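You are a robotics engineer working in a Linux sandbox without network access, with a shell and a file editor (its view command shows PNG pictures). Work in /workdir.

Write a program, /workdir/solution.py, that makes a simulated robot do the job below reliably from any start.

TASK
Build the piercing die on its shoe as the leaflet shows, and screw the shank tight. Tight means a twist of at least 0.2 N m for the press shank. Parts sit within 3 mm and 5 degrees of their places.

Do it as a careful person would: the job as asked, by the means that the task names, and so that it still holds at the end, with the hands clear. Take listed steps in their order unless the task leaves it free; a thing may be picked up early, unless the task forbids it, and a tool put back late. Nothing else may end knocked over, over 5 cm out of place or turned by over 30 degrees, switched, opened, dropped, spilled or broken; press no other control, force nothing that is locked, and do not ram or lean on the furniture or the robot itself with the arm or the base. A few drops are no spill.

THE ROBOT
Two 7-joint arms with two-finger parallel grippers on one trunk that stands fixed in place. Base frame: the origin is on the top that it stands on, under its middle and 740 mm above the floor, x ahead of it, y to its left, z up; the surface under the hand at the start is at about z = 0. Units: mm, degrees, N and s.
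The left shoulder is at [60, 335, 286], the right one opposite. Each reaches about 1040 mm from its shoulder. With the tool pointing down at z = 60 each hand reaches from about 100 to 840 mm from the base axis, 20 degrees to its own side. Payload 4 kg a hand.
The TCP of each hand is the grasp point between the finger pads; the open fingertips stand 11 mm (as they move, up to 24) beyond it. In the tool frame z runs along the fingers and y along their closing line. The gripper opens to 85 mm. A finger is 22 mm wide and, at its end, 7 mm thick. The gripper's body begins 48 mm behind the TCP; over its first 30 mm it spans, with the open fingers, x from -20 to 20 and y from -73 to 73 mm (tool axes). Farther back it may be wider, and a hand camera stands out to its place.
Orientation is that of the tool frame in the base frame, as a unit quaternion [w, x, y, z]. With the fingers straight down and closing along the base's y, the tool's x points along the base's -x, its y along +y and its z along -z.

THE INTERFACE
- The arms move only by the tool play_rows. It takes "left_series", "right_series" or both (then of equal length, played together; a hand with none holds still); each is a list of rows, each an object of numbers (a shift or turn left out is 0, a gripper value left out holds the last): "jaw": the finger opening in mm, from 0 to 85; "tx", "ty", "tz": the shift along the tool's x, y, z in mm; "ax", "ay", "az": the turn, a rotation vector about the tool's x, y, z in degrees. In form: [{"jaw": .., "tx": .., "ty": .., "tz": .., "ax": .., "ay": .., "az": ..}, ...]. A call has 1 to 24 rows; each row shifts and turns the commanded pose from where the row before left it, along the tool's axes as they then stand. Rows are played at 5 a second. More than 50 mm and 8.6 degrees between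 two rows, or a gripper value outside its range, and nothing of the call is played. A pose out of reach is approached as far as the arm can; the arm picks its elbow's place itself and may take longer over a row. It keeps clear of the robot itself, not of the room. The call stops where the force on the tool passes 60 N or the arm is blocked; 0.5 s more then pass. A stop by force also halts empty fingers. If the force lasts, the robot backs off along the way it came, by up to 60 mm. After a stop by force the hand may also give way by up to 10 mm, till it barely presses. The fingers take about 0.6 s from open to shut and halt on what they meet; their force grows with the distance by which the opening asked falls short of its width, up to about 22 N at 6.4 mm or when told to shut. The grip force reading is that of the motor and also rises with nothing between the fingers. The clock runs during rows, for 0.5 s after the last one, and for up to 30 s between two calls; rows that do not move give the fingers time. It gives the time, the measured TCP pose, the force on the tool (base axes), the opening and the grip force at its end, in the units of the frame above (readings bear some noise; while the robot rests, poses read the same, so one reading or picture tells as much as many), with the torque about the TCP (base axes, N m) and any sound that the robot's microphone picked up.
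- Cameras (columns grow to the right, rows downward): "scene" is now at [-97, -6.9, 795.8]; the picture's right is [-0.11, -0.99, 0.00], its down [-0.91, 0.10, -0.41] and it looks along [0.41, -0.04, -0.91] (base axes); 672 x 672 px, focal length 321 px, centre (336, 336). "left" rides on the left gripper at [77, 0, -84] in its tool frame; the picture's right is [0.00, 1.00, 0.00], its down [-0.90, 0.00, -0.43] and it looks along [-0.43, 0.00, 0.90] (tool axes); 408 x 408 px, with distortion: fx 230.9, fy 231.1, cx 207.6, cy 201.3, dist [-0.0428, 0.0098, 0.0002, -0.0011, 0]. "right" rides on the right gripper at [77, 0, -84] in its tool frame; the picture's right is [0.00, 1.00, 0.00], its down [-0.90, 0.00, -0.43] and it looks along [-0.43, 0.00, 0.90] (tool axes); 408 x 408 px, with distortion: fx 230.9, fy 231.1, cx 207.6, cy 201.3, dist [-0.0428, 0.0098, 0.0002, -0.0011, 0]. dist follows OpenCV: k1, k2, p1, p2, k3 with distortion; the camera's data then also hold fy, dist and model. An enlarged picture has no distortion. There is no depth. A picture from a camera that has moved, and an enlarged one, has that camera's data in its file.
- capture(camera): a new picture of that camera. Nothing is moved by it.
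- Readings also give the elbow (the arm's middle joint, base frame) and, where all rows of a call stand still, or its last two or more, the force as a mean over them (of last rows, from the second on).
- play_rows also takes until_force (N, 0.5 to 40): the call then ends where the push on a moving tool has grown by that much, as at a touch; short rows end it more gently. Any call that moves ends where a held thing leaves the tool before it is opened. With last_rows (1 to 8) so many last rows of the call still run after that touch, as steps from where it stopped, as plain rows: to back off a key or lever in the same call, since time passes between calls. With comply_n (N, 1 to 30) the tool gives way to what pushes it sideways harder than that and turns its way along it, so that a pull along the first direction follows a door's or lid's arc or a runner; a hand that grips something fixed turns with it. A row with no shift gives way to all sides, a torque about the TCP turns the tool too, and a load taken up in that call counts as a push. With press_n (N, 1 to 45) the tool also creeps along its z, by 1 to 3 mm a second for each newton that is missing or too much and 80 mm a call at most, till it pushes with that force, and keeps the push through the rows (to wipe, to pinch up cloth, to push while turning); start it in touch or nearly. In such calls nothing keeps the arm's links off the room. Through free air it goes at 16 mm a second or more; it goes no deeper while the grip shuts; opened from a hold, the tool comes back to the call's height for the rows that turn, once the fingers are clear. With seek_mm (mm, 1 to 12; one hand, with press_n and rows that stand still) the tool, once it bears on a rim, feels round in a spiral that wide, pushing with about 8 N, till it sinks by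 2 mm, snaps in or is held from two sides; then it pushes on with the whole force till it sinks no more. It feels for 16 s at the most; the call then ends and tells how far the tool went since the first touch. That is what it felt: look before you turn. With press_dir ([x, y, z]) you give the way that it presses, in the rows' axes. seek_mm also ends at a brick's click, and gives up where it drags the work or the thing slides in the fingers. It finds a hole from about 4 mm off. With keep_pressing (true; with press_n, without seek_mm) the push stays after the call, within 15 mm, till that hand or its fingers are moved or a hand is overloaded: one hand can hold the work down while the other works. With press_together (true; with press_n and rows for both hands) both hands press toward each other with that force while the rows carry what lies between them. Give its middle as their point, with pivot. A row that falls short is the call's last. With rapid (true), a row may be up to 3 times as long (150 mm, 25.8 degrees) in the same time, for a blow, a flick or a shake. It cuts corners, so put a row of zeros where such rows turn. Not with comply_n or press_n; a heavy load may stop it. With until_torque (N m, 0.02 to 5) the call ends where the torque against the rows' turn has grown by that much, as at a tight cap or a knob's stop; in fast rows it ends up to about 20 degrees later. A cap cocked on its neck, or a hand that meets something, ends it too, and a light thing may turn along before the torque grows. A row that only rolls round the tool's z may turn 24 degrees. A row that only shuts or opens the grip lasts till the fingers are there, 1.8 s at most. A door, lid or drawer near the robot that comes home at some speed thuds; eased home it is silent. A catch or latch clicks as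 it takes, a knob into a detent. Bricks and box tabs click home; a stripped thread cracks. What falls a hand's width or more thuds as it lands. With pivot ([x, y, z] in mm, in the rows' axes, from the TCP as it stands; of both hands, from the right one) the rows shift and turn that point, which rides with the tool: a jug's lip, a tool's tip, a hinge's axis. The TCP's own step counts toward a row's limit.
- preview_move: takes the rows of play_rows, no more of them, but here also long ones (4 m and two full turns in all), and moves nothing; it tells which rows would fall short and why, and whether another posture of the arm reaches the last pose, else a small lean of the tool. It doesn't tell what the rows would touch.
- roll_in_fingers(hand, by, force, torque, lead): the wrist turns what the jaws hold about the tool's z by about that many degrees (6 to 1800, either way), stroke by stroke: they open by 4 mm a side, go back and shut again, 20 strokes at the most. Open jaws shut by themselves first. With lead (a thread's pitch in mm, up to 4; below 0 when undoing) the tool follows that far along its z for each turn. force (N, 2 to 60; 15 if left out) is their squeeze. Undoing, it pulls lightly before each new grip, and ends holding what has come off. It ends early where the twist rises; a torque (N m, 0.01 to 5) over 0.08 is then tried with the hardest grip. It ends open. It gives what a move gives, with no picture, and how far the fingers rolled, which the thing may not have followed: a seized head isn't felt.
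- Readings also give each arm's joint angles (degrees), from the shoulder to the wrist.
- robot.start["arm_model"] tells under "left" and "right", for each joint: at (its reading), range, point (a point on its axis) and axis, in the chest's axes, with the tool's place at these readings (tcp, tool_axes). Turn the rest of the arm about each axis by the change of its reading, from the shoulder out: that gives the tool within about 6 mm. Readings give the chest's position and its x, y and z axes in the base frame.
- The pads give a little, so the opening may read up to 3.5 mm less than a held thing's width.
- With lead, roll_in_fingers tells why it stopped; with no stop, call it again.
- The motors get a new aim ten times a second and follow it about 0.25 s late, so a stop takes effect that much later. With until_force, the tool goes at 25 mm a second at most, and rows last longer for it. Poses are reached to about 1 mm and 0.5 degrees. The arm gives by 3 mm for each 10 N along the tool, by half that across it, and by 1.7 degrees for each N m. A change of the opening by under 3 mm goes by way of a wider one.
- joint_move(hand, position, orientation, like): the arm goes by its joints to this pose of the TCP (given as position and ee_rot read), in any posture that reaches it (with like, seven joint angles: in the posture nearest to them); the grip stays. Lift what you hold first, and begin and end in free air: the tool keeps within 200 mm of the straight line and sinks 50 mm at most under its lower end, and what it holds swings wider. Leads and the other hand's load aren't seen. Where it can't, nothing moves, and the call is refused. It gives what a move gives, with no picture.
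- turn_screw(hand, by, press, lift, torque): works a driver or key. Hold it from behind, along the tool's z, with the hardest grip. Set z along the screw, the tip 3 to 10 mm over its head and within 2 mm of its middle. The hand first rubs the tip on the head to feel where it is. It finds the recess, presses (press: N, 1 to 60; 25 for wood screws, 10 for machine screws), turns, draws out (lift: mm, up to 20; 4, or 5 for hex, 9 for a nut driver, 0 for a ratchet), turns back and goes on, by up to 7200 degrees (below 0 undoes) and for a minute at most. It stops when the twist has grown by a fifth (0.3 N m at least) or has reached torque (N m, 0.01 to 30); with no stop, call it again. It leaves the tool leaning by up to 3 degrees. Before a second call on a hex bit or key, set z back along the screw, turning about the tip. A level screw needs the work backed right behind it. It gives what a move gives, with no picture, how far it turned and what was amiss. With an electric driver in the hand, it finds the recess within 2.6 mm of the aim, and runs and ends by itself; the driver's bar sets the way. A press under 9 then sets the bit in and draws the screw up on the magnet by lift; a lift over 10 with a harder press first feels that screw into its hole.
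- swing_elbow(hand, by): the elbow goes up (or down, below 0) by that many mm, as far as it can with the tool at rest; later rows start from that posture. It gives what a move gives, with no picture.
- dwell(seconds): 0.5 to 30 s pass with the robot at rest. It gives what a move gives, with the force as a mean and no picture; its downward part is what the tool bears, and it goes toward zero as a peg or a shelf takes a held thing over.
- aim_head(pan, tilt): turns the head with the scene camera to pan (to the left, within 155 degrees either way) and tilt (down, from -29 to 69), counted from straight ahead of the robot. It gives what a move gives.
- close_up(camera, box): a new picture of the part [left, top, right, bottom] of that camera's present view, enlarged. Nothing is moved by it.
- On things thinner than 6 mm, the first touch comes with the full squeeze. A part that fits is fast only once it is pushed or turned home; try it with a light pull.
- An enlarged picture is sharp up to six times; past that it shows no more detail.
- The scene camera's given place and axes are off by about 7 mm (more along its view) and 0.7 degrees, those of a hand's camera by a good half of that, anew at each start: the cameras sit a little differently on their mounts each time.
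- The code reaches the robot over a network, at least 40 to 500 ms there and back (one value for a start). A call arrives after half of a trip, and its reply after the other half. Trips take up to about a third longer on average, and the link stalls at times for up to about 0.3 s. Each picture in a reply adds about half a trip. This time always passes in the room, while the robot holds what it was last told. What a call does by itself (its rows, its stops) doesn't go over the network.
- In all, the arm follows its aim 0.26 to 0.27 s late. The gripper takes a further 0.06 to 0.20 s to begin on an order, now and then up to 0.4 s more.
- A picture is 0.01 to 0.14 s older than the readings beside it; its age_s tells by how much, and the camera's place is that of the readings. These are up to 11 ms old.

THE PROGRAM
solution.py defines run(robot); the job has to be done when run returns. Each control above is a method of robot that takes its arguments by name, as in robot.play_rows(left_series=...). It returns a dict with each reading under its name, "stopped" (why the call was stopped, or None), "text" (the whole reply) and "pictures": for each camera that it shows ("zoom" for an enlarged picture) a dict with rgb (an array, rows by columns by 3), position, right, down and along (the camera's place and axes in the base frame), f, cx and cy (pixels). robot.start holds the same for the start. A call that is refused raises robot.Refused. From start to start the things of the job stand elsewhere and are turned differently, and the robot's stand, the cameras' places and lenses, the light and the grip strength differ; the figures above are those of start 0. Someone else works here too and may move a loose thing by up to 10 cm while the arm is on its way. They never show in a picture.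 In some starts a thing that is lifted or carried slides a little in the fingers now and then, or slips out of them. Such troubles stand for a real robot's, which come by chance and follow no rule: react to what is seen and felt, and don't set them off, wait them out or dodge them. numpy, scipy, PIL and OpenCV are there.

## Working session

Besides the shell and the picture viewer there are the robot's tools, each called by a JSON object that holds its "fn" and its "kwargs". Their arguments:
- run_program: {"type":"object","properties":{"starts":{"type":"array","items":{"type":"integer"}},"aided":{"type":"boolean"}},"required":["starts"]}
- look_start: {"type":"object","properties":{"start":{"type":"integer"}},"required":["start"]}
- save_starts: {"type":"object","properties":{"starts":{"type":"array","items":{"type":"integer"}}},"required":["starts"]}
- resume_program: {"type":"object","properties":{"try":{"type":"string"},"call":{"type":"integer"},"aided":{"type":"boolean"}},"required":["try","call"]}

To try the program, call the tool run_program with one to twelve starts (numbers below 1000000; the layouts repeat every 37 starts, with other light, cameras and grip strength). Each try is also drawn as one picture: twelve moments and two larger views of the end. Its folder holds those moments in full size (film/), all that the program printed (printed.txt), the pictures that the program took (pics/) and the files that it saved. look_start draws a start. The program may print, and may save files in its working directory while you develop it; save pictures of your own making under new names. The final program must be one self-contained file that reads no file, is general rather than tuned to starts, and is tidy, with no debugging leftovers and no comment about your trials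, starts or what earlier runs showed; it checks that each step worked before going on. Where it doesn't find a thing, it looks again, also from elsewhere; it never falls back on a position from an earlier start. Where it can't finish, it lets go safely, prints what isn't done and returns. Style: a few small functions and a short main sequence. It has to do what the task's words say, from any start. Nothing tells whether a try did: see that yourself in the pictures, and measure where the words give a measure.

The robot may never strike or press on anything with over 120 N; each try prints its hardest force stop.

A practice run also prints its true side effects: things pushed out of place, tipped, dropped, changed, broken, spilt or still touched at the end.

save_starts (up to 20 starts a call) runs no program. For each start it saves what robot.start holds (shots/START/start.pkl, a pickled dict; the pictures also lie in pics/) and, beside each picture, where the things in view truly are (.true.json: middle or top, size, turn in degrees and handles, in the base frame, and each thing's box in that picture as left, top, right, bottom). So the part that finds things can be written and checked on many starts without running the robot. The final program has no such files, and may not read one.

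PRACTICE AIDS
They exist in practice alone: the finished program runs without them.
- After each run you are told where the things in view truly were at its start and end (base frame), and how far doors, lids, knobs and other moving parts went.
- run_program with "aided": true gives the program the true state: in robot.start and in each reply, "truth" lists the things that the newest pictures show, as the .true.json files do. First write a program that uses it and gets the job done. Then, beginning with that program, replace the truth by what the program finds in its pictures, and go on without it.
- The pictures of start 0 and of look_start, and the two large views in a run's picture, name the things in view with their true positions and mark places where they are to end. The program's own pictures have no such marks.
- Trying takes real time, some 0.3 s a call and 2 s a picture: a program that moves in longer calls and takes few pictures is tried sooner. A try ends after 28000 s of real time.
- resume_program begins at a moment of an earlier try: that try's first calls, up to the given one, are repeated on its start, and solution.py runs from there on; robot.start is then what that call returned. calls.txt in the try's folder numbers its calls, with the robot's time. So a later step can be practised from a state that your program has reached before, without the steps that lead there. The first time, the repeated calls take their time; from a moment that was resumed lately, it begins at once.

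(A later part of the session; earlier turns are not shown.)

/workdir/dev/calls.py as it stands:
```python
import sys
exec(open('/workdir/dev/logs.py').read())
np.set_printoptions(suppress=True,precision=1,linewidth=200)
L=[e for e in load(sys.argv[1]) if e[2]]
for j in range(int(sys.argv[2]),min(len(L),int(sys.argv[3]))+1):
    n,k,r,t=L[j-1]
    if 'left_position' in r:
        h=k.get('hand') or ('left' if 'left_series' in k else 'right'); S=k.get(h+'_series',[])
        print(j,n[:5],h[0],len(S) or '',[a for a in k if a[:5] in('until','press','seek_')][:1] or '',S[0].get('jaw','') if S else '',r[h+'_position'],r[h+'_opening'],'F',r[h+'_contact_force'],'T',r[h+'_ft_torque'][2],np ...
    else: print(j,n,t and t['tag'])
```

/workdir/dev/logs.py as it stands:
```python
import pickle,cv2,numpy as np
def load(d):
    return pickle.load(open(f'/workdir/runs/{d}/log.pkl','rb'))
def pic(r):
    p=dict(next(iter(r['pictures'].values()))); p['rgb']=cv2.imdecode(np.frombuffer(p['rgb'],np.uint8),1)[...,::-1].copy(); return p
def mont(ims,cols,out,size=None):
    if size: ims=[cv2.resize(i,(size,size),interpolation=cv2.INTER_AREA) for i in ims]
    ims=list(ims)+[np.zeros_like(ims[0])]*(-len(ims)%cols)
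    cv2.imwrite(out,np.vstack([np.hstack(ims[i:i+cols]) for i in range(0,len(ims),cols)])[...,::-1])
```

```bash
cd /workdir; python3 dev/calls.py 014_start6 386 398 j; echo; python3 dev/calls.py 014_start14 310 324 j; python3 dev/calls.py 014_start0 454 459 j
```

```text
386 joint r    [701.8, 73.3, 163.2] 0.2 F [0.3, -0.4, 0.0] T 0.01 [ 33  50   0  63   4  39 -10] 
387 joint r    [827.9, 23.9, 148.6] 0.2 F [1.1, 0.2, 0.0] T -0.02 [25 60  0 49  2 34 -5] 
388 joint r    [936.7, -61.5, 133.7] 0.2 F [-0.3, -0.3, -0.4] T 0.02 [17 70 -1 35  2 30 -1] 
389 close_up hover
390 close_up hover
391 play_ r 1   [939.5, -62.3, 133.7] 0.2 F [1.2, 0.5, -0.6] T -0.01 [16 70 -1 34  2 31  0] 
392 play_ r 3   [939.9, -59.9, 50.9] 0.2 F [-0.9, 0.4, 0.6] T 0.0 [17 76 -1 35  2 24 -1] 
393 play_ r 1   [939.9, -61.7, 47.5] 0.2 F [0.6, 1.2, 0.8] T -0.01 [16 77 -2 35  2 23  0] 
394 play_ r 1   [938.7, -62.5, 47.2] 0.2 F [0.7, -0.2, 0.3] T 0.02 [16 76 -1 36  2 23  0] 
395 play_ r 1   [938.9, -62.7, 47.2] 0.2 F [0.2, 0.7, -0.4] T -0.01 [16 76 -1 36  2 23  0] 
396 play_ r 5 ['until_force']  [939.4, -61.4, 33.6] 0.2 F [-0.3, -0.2, 0.7] T 0.02 [17 78 -1 35  2 22 -1] 
397 play_ r 4   [939.0, -63.1, 173.2] 0.2 F [0.0, -0.2, -0.8] T -0.01 [16 68 -2 31  2 36  0] 
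398 play_ r 1  0.0 [939.4, -62.8, 173.6] 0.2 F [0.7, 0.6, 0.3] T -0.02 [16 68 -2 31  2 36  0] 

310 play_ r 3   [818.5, -104.3, 50.9] 0.0 F [0.2, -0.3, 0.0] T 0.0 [16 68 -1 42  1 51  0] 
311 play_ r 1   [820.3, -104.6, 49.2] 0.0 F [0.2, 0.1, -0.2] T 0.0 [16 68 -1 41  1 51  0] 
312 play_ r 1   [819.9, -105.6, 48.5] 0.0 F [-0.3, 0.3, -0.5] T 0.0 [16 68  0 41  1 51 -1] 
313 play_ r 1   [820.4, -104.5, 49.6] 0.0 F [-0.2, -0.3, -0.9] T -0.03 [16 68 -1 41  1 51  0] 
314 play_ r 6 ['until_force']  [821.5, -106.0, 39.5] 0.0 F [-0.6, 0.1, 0.6] T -0.01 [16 69 -1 41  1 50  0] hand): the force on the tool changed by as much as was asked
315 play_ r 2 ['press_n']  [821.6, -106.1, 39.1] 0.0 F [-2.5, -0.9, 5.8] T -0.03 [16 69 -1 42  1 49  0] 
316 play_ r 20 ['press_n']  [704.0, -35.5, 37.0] 0.0 F [2.3, -0.6, 9.6] T 0.02 [ 27  56   3  72   2  31 -11] 
317 close_up hover
318 play_ r 4   [703.1, -34.5, 167.5] 0.0 F [-0.7, 0.5, -1.3] T 0.0 [ 27  47   3  64   2  49 -10] 
319 play_ r 1  72.0 [703.8, -34.2, 167.7] 72.2 F [0.2, 0.5, -1.3] T -0.06 [ 27  47   3  64   2  49 -10] 
320 joint r    [753.5, -81.5, 185.6] 72.2 F [-0.3, 0.6, 0.2] T -0.02 [ 32  59   2  41  27  72 -76] 
321 close_up hover
322 close_up hover
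323 play_ r 3   [751.6, -91.8, 185.0] 72.2 F [-0.2, 0.1, -0.6] T 0.0 [ 32  64   5  29  25  83 -83] 
324 play_ r 3   [753.8, -95.5, 78.2] 72.2 F [0.2, 0.6, 2.1] T 0.0 [ 32  69   5  38  27  71 -90] 
454 roll_ r    [389.7, -39.8, 157.7] 38.5 F [-1.2, -0.5, 0.0] T -0.02 [ 67  30  39 102 -23  56 -93] it turns too hard, or the strokes slip, at about 0.33 N m
455 play_ r 23   [389.9, -40.8, 157.7] 38.5 F [0.2, -0.6, 0.3] T 0.01 [  82   84  120  103  -76  118 -175] 
456 play_ r 1  0.0 [390.0, -40.4, 157.8] 24.4 F [0.2, 2.6, -0.6] T 0.0 [  82   84  120  103  -76  118 -175] 
457 play_ r 12 ['until_torque']  [386.3, -46.5, 160.8] 24.8 F [5.5, 24.2, 5.8] T 0.24 [  81   83  121  106  -76  118 -175] 
458 play_ r 1  43.0 [386.0, -45.2, 160.3] 43.3 F [0.1, -1.2, 0.0] T 0.02 [  82   83  120  106  -76  118 -175] 
459 play_ r 3   [386.1, -45.0, 160.4] 43.3 F [0.5, 0.0, 0.3] T 0.02 [  82   83  120  106  -76  118 -175] 
```

```bash
cd /workdir; ls dev runs; wc -l dev/p*.py; cat dev/b.sh; cat dev/p1_model.py
```

```text
dev:
aided.py
b.sh
base0.py
build.sh
calls.py
devlog.py
e1.py
e2.py
e3.py
e4.py
e5.py
e6.py
e7.py
last.sh
logs.py
logwrap.py
mock.py
mont.py
names.py
p1_model.py
p2_plan.py
p3_hand.py
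p4_camera.py
p5_see.py
p6_job.py
truth.py
v0.py
vt.py

runs:
001_start0
003_start0
004_start0
005_start0
006_start0
007_start0
008_start0
009_start0
009_start1
009_start2
009_start3
010_start10
010_start11
010_start6
011_start0
011_start12
011_start2
011_start6
012_start0
012_start12
012_start2
012_start6
014_start0
014_start12
014_start14
014_start19
014_start6
014_start7
  256 dev/p1_model.py
  294 dev/p2_plan.py
  134 dev/p3_hand.py
  134 dev/p4_camera.py
  259 dev/p5_see.py
  327 dev/p6_job.py
 1404 total
#!/bin/bash
# b.sh      -> dev build with logging;   b.sh final -> the clean program
cd /workdir/dev
if [ "$1" = final ]; then ./build.sh p1_model.py p2_plan.py p4_camera.py p3_hand.py p5_see.py p6_job.py
else ./build.sh p1_model.py p2_plan.py p4_camera.py p3_hand.py p5_see.py p6_job.py logwrap.py devlog.py "$@"; fi
python3 -m py_compile /workdir/solution.py && wc -l /workdir/solution.py
"""Build the piercing die on its shoe and screw the press shank tight.

The head camera maps the bench, and the hand cameras are calibrated on the shoe. Each part is
then measured from close by, gripped, measured again in the fingers and eased into its seat.
Poses are 4 x 4 matrices in the base frame; lengths are in mm and angles in degrees.
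"""
from contextlib import suppress
from dataclasses import dataclass
from functools import cache, cached_property
from itertools import product

import cv2
import numpy as np
from scipy import ndimage
from scipy.optimize import least_squares
from scipy.spatial.transform import Rotation


class Trouble(Exception):
    """A step did not work."""


# ---------------------------------------------------------------- poses

def shift(x=0.0, y=0.0, z=0.0):
    pose = np.eye(4)
    pose[:3, 3] = x, y, z
    return pose


def turn(x=0.0, y=0.0, z=0.0):
    pose = np.eye(4)
    pose[:3, :3] = Rotation.from_rotvec([x, y, z], degrees=True).as_matrix()
    return pose


def nudge(six):
    return shift(*six[:3]) @ turn(*six[3:6])


def apply(pose, points):
    """Points carried by a pose, or by each pose of a stack."""
    return points @ np.swapaxes(pose[..., :3, :3], -1, -2) + pose[..., None, :3, 3]


def rotvec(pose):
    return Rotation.from_matrix(pose[:3, :3]).as_rotvec(degrees=True)


def apart(a, b):
    return np.linalg.norm(a[:3, 3] - b[:3, 3])


inv = np.linalg.inv
DOWN = turn(y=180)


# ---------------------------------------------------------------- the things of the job

@dataclass(eq=False)
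class Kind:
    """A shape that stands on its origin, z up. Its sections are (bottom, top, radius) if it is
    round, else (bottom, top, length, width); rings are the circles (x, z, radius) that show."""
    name: str
    colour: str
    sections: tuple
    rings: tuple = ()
    grip: float = 0.0       # height of the middle of the grip
    pinch: float = 0.0      # how far the fingertips reach below that
    width: float = 0.0      # opening of the jaws on it
    weight: float = 0.5     # in N
    count: int = 1          # how many of them there are
    lean: float = 50.0      # most that the tool may lean when it seats the part
    sunk: float = 0.0       # how much of its height is out of the fingers' reach once it is seated
    lying: tuple = ()       # if it has fallen over: the height of its origin, its slope and its grip

    @property
    def round(self):
        return len(self.sections[0]) == 3

    @property
    def height(self):
        return self.sections[-1][1]

    @property
    def on_its_side(self):
        return shift(z=self.lying[0]) @ turn(y=90 - self.lying[1])


def bores(z, *pairs):
    return tuple({(side * x, z, r) for x, r in pairs for side in (1, -1)})


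SHOE = Kind("shoe", "grey", ((0, 25, 216.4, 110.2),), bores(25, (78, 8.6), (20, 7.4)))
LEAFLET = Kind("leaflet", "light", ((0, 1, 420, 297),))
RACK = Kind("pillar holder", "light", ((0, 33, 180, 70),))
CUP = Kind("shank holder", "light", ((0, 33, 60, 60),), bores(33, (0, 5.5)))
BLOCK = Kind("die block", "dark", ((0, 16, 104, 48),), bores(16, (20, 10.65), (42, 4.85)), 9.5, 6.5, 48, 5.2)
STRIPPER = Kind("stripper bridge", "red", ((0, 14, 104, 48),), bores(14, (20, 6.25), (42, 4.85)), 9, 6, 48, 1.7)
PUNCH_PLATE = Kind("punch plate", "light", ((0, 16, 196, 54),),
                   bores(16, (78, 8.85), (20, 5.7), (0, 5.7)), 9.5, 6.5, 54, 4)
TOP_PLATE = Kind("top plate", "green", ((0, 16, 196, 54),), bores(16, (78, 8.85), (0, 6.15)), 9.5, 6.5, 54, 4)
BUTTON = Kind("die button", "brass", ((0, 16, 10),), ((0, 16, 9), (0, 16, 5.33), (0, 1, 9.8)),
              11, 5, 20, count=2, lean=10, sunk=16, lying=(10, 0, 11))
PILLAR = Kind("guide pillar", "grey", ((0, 20, 8), (20, 25, 13.5), (25, 118, 8), (118, 122, 5.35)),
              ((0, 122, 5.35), (0, 118, 8), (0, 25, 13.3), (0, 25, 8)), 105, 12, 16, 2.1, 2, lying=(15, -3.4, 80))
SPRING = Kind("die spring", "blue", ((0, 50, 13),), ((0, 50, 13), (0, 50, 8.75), (0, 0, 13)),
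              37, 11, 27, count=2, lying=(13, 0, 34))
PUNCH = Kind("round punch", "dark", ((0, 47, 4.9), (47, 57, 7.4)), ((0, 56.2, 7.4), (0, 47, 7.4), (0, 0.5, 4.8)),
             52, 11, 15, count=2, sunk=47, lying=(4.9, 3, 53))
SHANK = Kind("press shank", "grey", ((0, 26, 4.7), (26, 38, 14.3), (38, 68, 12.4)),
             ((0, 68, 11.4), (0, 51.5, 12.4), (0, 1, 4.4)), 56, 11, 25, 1.7, lying=(14.9, -2, 57))
LOOSE = (RACK, CUP, TOP_PLATE, STRIPPER, PUNCH_PLATE, BLOCK, SPRING, BUTTON, PILLAR, SHANK, PUNCH)

PILLAR_IN_RACK = 13         # height of a pillar's foot in its holder
LEAFLET_LEAN = 63.2         # slope of the leaflet's face
WALL = 335                  # the bench ends at a wall this far behind the shoe's middle


@dataclass(eq=False)
class Thing:
    kind: Kind
    pose: np.ndarray
    seated: bool = False


def upright(pose):
    return pose[2, 2] > 0.7


def solid(pose, bottom, top, *size):
    """An upright box or cylinder: its frame, its half sizes and its radius."""
    half = (0, 0, size[0]) if len(size) == 1 else (size[0] / 2, size[1] / 2, 0)
    return pose @ shift(z=(bottom + top) / 2), np.array([*half[:2], (top - bottom) / 2]), half[2]


def solids_of(thing):
    pose = thing.pose
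    solids = [solid(pose, *section) for section in thing.kind.sections]
    if thing.kind is SHOE:
        solids += [solid(pose @ shift(x), 25, 54, 4) for x in (42, -42)]
        solids.append(solid(pose, 0, 24, 280, 30))
    if thing.kind is LEAFLET:
        solids.append(solid(pose @ shift(y=-45), -90, 0, 420, 200))
    return solids


def distance(points, solids, horizon=125.0):
    """Signed distance from each point to the nearest of the solids, up to the horizon."""
    rows = np.ascontiguousarray(points.reshape(-1, 3).T, np.float32)
    low, high = rows.min(1, initial=1e4), rows.max(1, initial=-1e4)
    nearest = np.full(rows.shape[1], horizon, np.float32)
    for frame, half, radius in solids:
        extent = np.abs(frame[:3, :3]) @ half + radius + horizon
        if (frame[:3, 3] + extent > low).all() and (frame[:3, 3] - extent < high).all():
            axes = frame[:3, :3].T.astype(np.float32)
            x, y, z = np.abs(axes @ rows - np.float32(axes @ frame[:3, 3:])) - np.float32(half[:, None])
            nearest = np.minimum(nearest, beyond(beyond(x, y) - np.float32(radius), z))
    return nearest.reshape(points.shape[:-1])


def beyond(a, b):
    """Signed distance from a corner, for points that are a and b outside its two faces."""
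    return np.sqrt(np.maximum(a, 0) ** 2 + np.maximum(b, 0) ** 2) + np.minimum(np.maximum(a, b), 0)


def clearance(poses, balls, solids):
    """Least gap to the solids of balls (x, y, z, radius) that ride on each of the poses."""
    return (distance(apply(poses, balls[:, :3]), solids) - balls[:, 3]).min(-1)


def balls_of(kind, pose):
    """Balls that stand for a part at a pose."""
    balls = []
    for bottom, top, *size in kind.sections:
        if kind.round:
            balls += [(0, 0, z, size[0]) for z in np.linspace(bottom + 4, top - 4, int((top - bottom) / 15) + 2)]
        else:
            balls += [(x, y, top / 2, 9) for x in np.linspace(-1, 1, 11) * (size[0] / 2 - 7)
                      for y in np.linspace(-1, 1, 3) * (size[1] / 2 - 7)]
    balls = np.array(balls, float)
    return np.c_[apply(pose, balls[:, :3]), balls[:, 3]]


# ---------------------------------------------------------------- the robot's own shape and joints

UPPER_ARM, FOREARM, WRIST, LINK = 420.8, 314.3, 309.5, 50
LIMITS = np.array([165, 115, 165, 139, 165, 110, 160])
SWIVELS = (0, 20, -20, 45, -45)
MOMENT = 33.5               # N m that the shoulder lifts with ease
TRUNK = [solid(shift(), 0, 45, 52), solid(shift(5), 0, 115, 140, 54), solid(shift(-10), 0, 900, 24),
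         solid(shift(-70), 730, 900, 160, 130)]
BENCH = [solid(shift(), -200, 0, 5000, 5000)]
LOW_AIR = [solid(shift(), -200, 108, 5000, 5000)]      # where there may be things that were not seen


def fingertip(jaw):
    """How far the fingertips stand beyond the TCP."""
    return float(np.interp(jaw, [0, 25, 40, 54, 70, 85], [24, 23.9, 22.7, 20.4, 16.3, 10.8]))


def gripper_balls(jaw):
    tip, gap = fingertip(jaw), jaw / 2
    half = [(x, y, tip - back, 0) for x in (-11, 0, 11) for back in (0, 12, 24)
            for y in (gap, gap + 8 + back / 6)]
    half += [(x, gap + 11, tip - 42, 12) for x in (-4, 4)]
    half += [(0, gap / 2 + 30, tip / 2 - 50, 17), (0, gap / 4 + 43, -65, 18), (0, 22, -68, 21), (55, 28, -160, 28)]
    middle = [(0, 0, -100, 42), (77, 0, -98, 24), (50, 0, -125, 24)]
    middle += [(0, 0, z, 47) for z in (-145, -200, -255, -310)]
    return np.array(half + [(x, -y, z, r) for x, y, z, r in half] + middle, float)


def finger_solids(tool, jaw):
    """What hides the hand camera's view."""
    tip, gap = fingertip(jaw), jaw / 2
    solids = [solid(tool, -140, -50, 50, 150)]
    for side in (1, -1):
        solids.append(solid(tool @ shift(y=side * (gap + 5)), tip - 40, tip + 1, 24, 12))
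        solids.append(solid(tool @ shift(y=side * (gap + 24)), -60, tip - 33, 40, 50))
    return solids


def spin(order, angles):
    return Rotation.from_euler(order, angles, degrees=True).as_matrix()


def forward(shoulder, joints):
    """Tool poses, and points along the arm, for rows of joint angles."""
    upper = spin("ZY", joints[:, :2])
    fore = upper @ spin("ZY", joints[:, 2:4])
    tools = np.tile(np.eye(4), (len(joints), 1, 1))
    tools[:, :3, :3] = fore @ spin("ZYZ", joints[:, 4:]) * [-1, -1, 1]
    elbow = shoulder + UPPER_ARM * upper[:, :, 2]
    wrist = elbow + FOREARM * fore[:, :, 2]
    tools[:, :3, 3] = wrist + WRIST * tools[:, :3, 2]
    links = [shoulder + t * (elbow - shoulder) for t in np.linspace(0.3, 1, 6)]
    links += [elbow + t * (wrist - elbow) for t in np.linspace(0.2, 1, 5)]
    return tools, np.stack(links, 1)


def inverse(shoulder, tools, swivel):
    """Joint angles for tool poses with the third joint at swivel, and whether they are usable."""
    reach = tools[:, :3, 3] - WRIST * tools[:, :3, 2] - shoulder
    span, level = np.linalg.norm(reach, axis=1), np.hypot(reach[:, 0], reach[:, 1])
    bend = np.arccos(((span ** 2 - UPPER_ARM ** 2 - FOREARM ** 2) / (2 * UPPER_ARM * FOREARM)).clip(-1, 1))
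    out = FOREARM * np.sin(bend)
    aside = np.arcsin((out * np.sin(np.radians(swivel)) / level).clip(-1, 1))
    pitch = (np.arctan2(level * np.cos(aside), reach[:, 2])
             - np.arctan2(out * np.cos(np.radians(swivel)), UPPER_ARM + FOREARM * np.cos(bend)))
    arm = np.degrees(np.c_[np.arctan2(reach[:, 1], reach[:, 0]) - aside, pitch, 0 * bend + np.radians(swivel), bend])
    rest = np.swapaxes(spin("ZY", arm[:, :2]) @ spin("ZY", arm[:, 2:]), 1, 2) @ tools[:, :3, :3] * [-1, -1, 1]
    flip = np.where(rest[:, 0, 2] < 0, -1, 1)
    joints = np.c_[arm, np.degrees(np.c_[np.arctan2(flip * rest[:, 1, 2], flip * rest[:, 0, 2]),
                                         flip * np.arccos(rest[:, 2, 2].clip(-1, 1)),
                                         np.arctan2(flip * rest[:, 2, 1], -flip * rest[:, 2, 0])])]
    return joints, (np.abs(joints) < LIMITS).all(1) & (joints[:, 3] > 20) & (np.abs(aside) < 1.1)
```

```bash
cd /workdir; cat dev/p2_plan.py
```

```text
# ---------------------------------------------------------------- planning

CARRY = 160                 # height of a part's foot while it is carried
PARKED = np.array([0, -30, 0, 85, 0, 100, 0], float)


class Scene:
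    """What is known to stand on the bench."""

    def __init__(self):
        self.things, self.bench = [], None
        self.gone = []          # things that turned out not to be where they were thought to be

    def forget(self, thing):
        self.things.remove(thing)
        self.gone.append(thing)

    def all(self, kind):
        return [thing for thing in self.things if thing.kind is kind]

    def loose(self, kind):
        return [thing for thing in self.all(kind) if not thing.seated]

    def lacks(self, kind):
        return len(self.all(kind)) < kind.count

    @property
    def shoe(self):
        return self.all(SHOE)[0].pose

    def solids(self, but=None):
        return [each for thing in self.things if thing is not but for each in solids_of(thing)]

    def room(self):
        """The leaflet and the wall behind it."""
        leaflet = self.all(LEAFLET)[0]
        side = np.sign((inv(self.shoe) @ leaflet.pose)[1, 3])
        return solids_of(leaflet) + [solid(self.shoe @ shift(y=side * (WALL + 500)), 0, 2000, 5000, 1000)]


def points_on(box, step, margin=0):
    """A grid of points over the top of a box, at z = 0."""
    frame, (x, y, _), _ = box
    grid = np.mgrid[margin - x:x - margin:step, margin - y:y - margin:step, 0:1].reshape(3, -1).T
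    return apply(frame, grid) * [1, 1, 0]


def heading(pose):
    """Where a thing points on the bench: its length, or its top if it lies on its side."""
    axis = pose[:3, 0] if upright(pose) else pose[:3, 2]
    return np.degrees(np.arctan2(axis[1], axis[0]))


def spins(kind, pose):
    """The turns about its own axis that make no difference to a part."""
    return range(0, 360, 15 if kind.round and upright(pose) else 180)


def grasps(thing, lean):
    """Tool poses that hold a part, leaning by so much about the jaws' closing line."""
    kind, tip, tools = thing.kind, fingertip(thing.kind.width), []
    middle = (thing.pose @ shift(z=kind.grip if upright(thing.pose) else kind.lying[2]))[:3, 3]
    floor = thing.pose[2, 3] - (0 if upright(thing.pose) else kind.lying[0])
    for angle in spins(kind, thing.pose):
        tool = turn(z=heading(thing.pose) + angle) @ DOWN @ turn(y=lean)
        tool[:3, 3] = middle - [0, 0, kind.pinch] - tool[:3, :3] @ [-np.clip(lean / 5, -8, 8), 0, tip]
        tool[2, 3] += max(0, floor + 2.2 - lowest_finger(tool, kind.width))
        tools.append(tool)
    return np.array(tools)


def lowest_finger(tool, jaw):
    return apply(tool, np.array([[x, 0, fingertip(jaw)] for x in (-11, 11)]))[:, 2].min()


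def is_seat(goal):
    return goal[2, 3] > 0 and upright(goal)


def releases(kind, goal, grip):
    """Tool poses at which a part, held with this grip, is let go at its goal."""
    tools = np.array([goal @ turn(z=angle) @ inv(grip) for angle in (spins(kind, goal) if upright(goal) else [0])])
    short = (goal[2, 3] + kind.sunk) * is_seat(goal) + 1.8 - lowest_finger(tools[0], kind.width)
    return shift(z=max(0, short)) @ tools


@dataclass
class Option:
    """A tool pose, with the pose and the posture in which the arm hovers over it."""
    cost: float = np.inf
    tool: np.ndarray = None
    hover: np.ndarray = None
    joints: np.ndarray = None
    jaw: float = 0.0


class Reach:
    """What one arm can get to without touching anything."""

    def __init__(self, side, scene):
        self.side, self.scene = side, scene
        self.shoulder = np.array([60, side * 332, 286], float)
        self.joints = PARKED * 1
        self.other_arm = [solid(shift(60, -side * 332), 0, 650, 55), solid(shift(55, -side * 332), 480, 900, 560, 160)]

    def room(self):
        return self.scene.room() + TRUNK + self.other_arm

    def costs(self, tools, rise, load=0.0):
        """For each pose the cost of going straight up from it by rise, and the posture up there."""
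        best, joints = np.full(len(tools), np.inf), np.zeros((len(tools), 7))
        for swivel in SWIVELS:
            low, fine = inverse(self.shoulder, tools, swivel)
            high, fine_too = inverse(self.shoulder, shift(z=rise) @ tools, swivel)
            use = np.flatnonzero(fine & fine_too & (np.abs(high - low).max(1) < 60))
            if not len(use):
                continue
            both = np.stack([low[use], high[use]])
            links = forward(self.shoulder, both.reshape(-1, 7))[1]
            gap = distance(links, self.room() + BENCH).min(1).reshape(2, -1).min(0) - LINK
            cramped = (15 - (LIMITS - np.abs(both))).clip(0).sum(2) + (35 - both[..., 3]).clip(0)
            cramped += 2 * (15 - np.abs(both[..., 5])).clip(0)
            moment = np.linalg.norm((19 * links[:len(use), 5] + 21 * links[:len(use), -1] + (12 + load) * tools[use, :3, 3]
                                     - (52 + load) * self.shoulder)[:, :2], axis=1) / 1000
            cost = (abs(swivel) / 20 + cramped.max(0) / 12 + (60 - gap).clip(0) / 15 + 5 * (moment - MOMENT).clip(0)
                    + np.abs(high[use] - self.joints).max(1) / 200)
            better = (gap > 15) & (cost < best[use])
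            best[use[better]], joints[use[better]] = cost[better], high[use[better]]
        return best, joints

    def option(self, tools, jaws, rise, part=None):
        """The best of these tool poses, for jaws that open and shut there, round the part if any."""
        cost, joints = self.costs(tools, rise, part.kind.weight if part else 0) if len(tools) else ([], [])
        use = np.flatnonzero(np.isfinite(cost))
        if not len(use):
            return Option()
        balls = np.vstack([gripper_balls(jaw) for jaw in jaws])
        others = self.scene.solids(but=part) + self.room()
        own = clearance(tools[use], gripper_balls(max(jaws)), solids_of(part) if part else [])
        gap = np.min([clearance(shift(z=z) @ tools[use], balls, others) for z in (10, rise / 2, rise)], 0)
        free = (clearance(tools[use], balls, others + BENCH) > 1.2) & (gap > 4) & (own > 2)
        cost = np.where(free, cost[use] + (18 - gap).clip(0) / 3, np.inf)
        best = np.argmin(cost)
        tool = tools[use[best]]
        return Option(cost[best], tool, shift(z=rise) @ tool, joints[use[best]], max(jaws))

    def pick(self, part, goal, lean, offset=0, height=CARRY, spare=18):
        """The best grip with this lean that does not leave the tool leaning too much at the goal."""
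        kind = part.kind
        tools = shift(*offset * part.pose[:3, 0]) @ grasps(part, lean)
        tools = tools[-(goal @ inv(part.pose) @ tools)[:, 2, 2] > np.cos(np.radians(4 + (kind.lean if is_seat(goal) else 50)))]
        return self.option(tools, (kind.width, kind.width + spare), max(50, height - part.pose[2, 3]), part)

    def place(self, part, grip, goal):
        away, part.pose = part.pose, shift(z=-1000)
        width = part.kind.width
        option = self.option(releases(part.kind, goal, grip), (width, width + 10), CARRY - goal[2, 3])
        part.pose = away
        return option

    def vantage(self, point, back, roll=None):
        """A pose that far back from a point, from which the hand camera sees it; and the wrist's roll there."""
        tools = np.array([shift(*point) @ turn(z=angle) @ DOWN @ turn(y=lean) @ shift(z=-back)
                          for angle in range(0, 360, 15) for lean in (0, 15, -15, 30, 45)])
        cost, joints = self.costs(tools, 0)
        cost += 40 * (1 + tools[:, 2, 2]) + (0 if roll is None else np.abs(joints[:, 6] - roll) / 10)
        cost[clearance(tools, gripper_balls(85), self.room() + self.scene.solids() + LOW_AIR) < 35] = np.inf
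        best = np.argmin(cost)
        return Option(cost[best], tools[best], tools[best], joints[best])


@dataclass
class Plan:
    """An arm takes a part at a pick, and carries it to a goal or drags it there along a way."""
    cost: float = np.inf
    arm: Reach = None
    part: Thing = None
    pick: Option = None
    goal: np.ndarray = None
    way: np.ndarray = None


def ways_to_grip(kind):
    """Cost, lean, offset from the middle, height of the lift and spare opening; plainest first.
    A lean below zero turns the camera toward the bench."""
    offsets = (0,) if kind.round else (0, 22, -22) if kind.sections[0][2] < 150 else (0, 22, -22, 44, -44)
    return sorted((abs(lean) / 7 + max(0, -20 - lean) / 8 + abs(offset) / 9 + extra, lean, offset, height, spare)
                  for lean in range(-50, 51, 10) for offset in offsets
                  for extra, height, spare in ((0, CARRY, 18), (6, 90, 11)))


def plan(arms, part, goal, limit=np.inf):
    """The arm and the pick that take a part to a goal at the least cost."""
    best = Plan(limit)
    for base, *way in ways_to_grip(part.kind):
        for rank, arm in enumerate(arms):
            cost = base + 1.5 * rank
            if cost >= best.cost:
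                continue
            pick = arm.pick(part, goal, *way)
            cost += pick.cost
            if cost < best.cost:
                cost += arm.place(part, inv(pick.tool) @ part.pose, goal).cost
            if cost < best.cost:
                best = Plan(cost, arm, part, pick, goal)
    return best if best.arm else Plan()


def plan_from(pose, arms, part, seat, limit):
    """The plan that there would be if the part stood at that pose."""
    here, part.pose = part.pose, pose
    best = plan(arms, part, seat, limit)
    part.pose = here
    return best


def free_spots(scene, part):
    """Poses on the bench with room round them; one that has fallen over may stay on its side."""
    kind = part.kind
    rests = [turn(z=angle) for angle in ((0,) if kind.round else (0, 60, 120))]
    if not upright(part.pose):
        rests = rests * (kind.height < 2 * kind.width) + [turn(z=angle) @ kind.on_its_side for angle in range(0, 360, 90)]
    spots = np.array([shift(*point) @ rest for point in points_on(scene.bench, 70, 100) for rest in rests])
    room = clearance(spots, balls_of(kind, np.eye(4)), scene.solids(but=part) + scene.room() + TRUNK)
    worth = room.clip(max=70) - np.array([apart(spot, shift(450)) / 8 - 40 * upright(spot) for spot in spots])
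    return [spots[i] for i in np.argsort(-worth)[:60] if room[i] > 25]


def plan_halfway(arms, part, seat, limit):
    """How a part can be set down at a spot from where it can be taken to its seat."""
    if plan(arms, part, part.pose, limit).arm:
        for spot in free_spots(arms[0].scene, part):
            best = plan(arms, part, spot, limit) if plan_from(spot, arms, part, seat, 8 if upright(spot) else 20).arm else Plan()
            if best.arm:
                return best
    return Plan()


def trail(part, hitch, way):
    """The poses through which a flat part goes when it is drawn along at a point of its length."""
    tail, poses = -(part.kind.sections[0][2] / 3.65) ** 2 / hitch, [part.pose]
    for _ in range(16):
        front, back = apply(poses[-1], np.array([[hitch, 0, 0], [tail, 0, 0]]))
        x, y, _ = (front + way / 16 - back) * np.sign(hitch)
        poses.append(shift(*front + way / 16) @ turn(z=np.degrees(np.arctan2(y, x))) @ shift(-hitch))
    return np.array(poses)


def plan_drag(arms, part, seat, limit):
    """How closed fingertips can draw a flat part to where it can be gripped."""
    scene, drags = arms[0].scene, []
    others, balls = scene.solids(but=part) + scene.room() + TRUNK, balls_of(part.kind, np.eye(4))
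    middle = shift(*scene.shoe[:2, 3] * 0.7)
    for hitch in () if part.kind.round else np.array([1, -1]) * (part.kind.sections[0][2] / 2 - 20):
        for way in (length * turn(z=angle)[:3, 0] for length in (45, 90, 140) for angle in range(0, 360, 30)):
            poses = trail(part, hitch, way)
            gaps = clearance(poses, balls, others)
            if gaps.min() > min(14, gaps[0] - 1) and apart(poses[-1], middle) < apart(part.pose, middle) + 10:
                drags.append((apart(poses[-1], middle) - 3 * min(gaps[-1], 40), hitch, way, poses[-1]))
    for _, hitch, way, end in sorted(drags, key=lambda drag: drag[0]):
        touch = plan_touch(arms, part, (part.pose @ shift(hitch, 0, part.kind.height))[:3, 3], way)
        if touch.arm and plan_from(end, arms, part, seat, min(limit, 40) - 5).arm:
            touch.goal = end
            return touch
    return Plan()


def plan_touch(arms, part, spot, way):
    """How closed fingertips can be set on a spot of a part and moved along a way from there."""
    for lean in (0, 20, 35, 45, 52, 58):
        for arm in arms:
            x, y, _ = spot - arm.shoulder
            tools = np.array([turn(z=np.degrees(np.arctan2(y, x)) + angle + 90 + side * 90) @ DOWN @ turn(y=side * lean)
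                              @ shift(side * 11 * np.sign(lean), 0, -24) for side in (1, -1) for angle in (0, 25, -25)])
            tools = shift(*spot + [0, 0, 3]) @ tools
            others = arm.scene.solids(but=part) + arm.room()
            clear = np.min([clearance(shift(*share * way) @ tools, gripper_balls(0), others)
                            for share in np.linspace(0, 1, 6)], 0) > 8
            clear &= np.isfinite(arm.costs(shift(*way) @ tools, 80)[0])
            option = arm.option(tools[clear], (0,), 90)
            if option.cost < np.inf:
                return Plan(option.cost, arm, part, option, way=way)
    return Plan()


def decide(arms, parts, seat):
    """The plan that takes one of these parts to the seat, or else nearer to it."""
    for limit, planner, part in product((22, np.inf), (plan, plan_halfway, plan_drag), parts):
        best = planner(arms, part, seat, limit)
        if best.arm:
            return best
    raise Trouble(f"no hand can get at the {parts[0].kind.name}")
```

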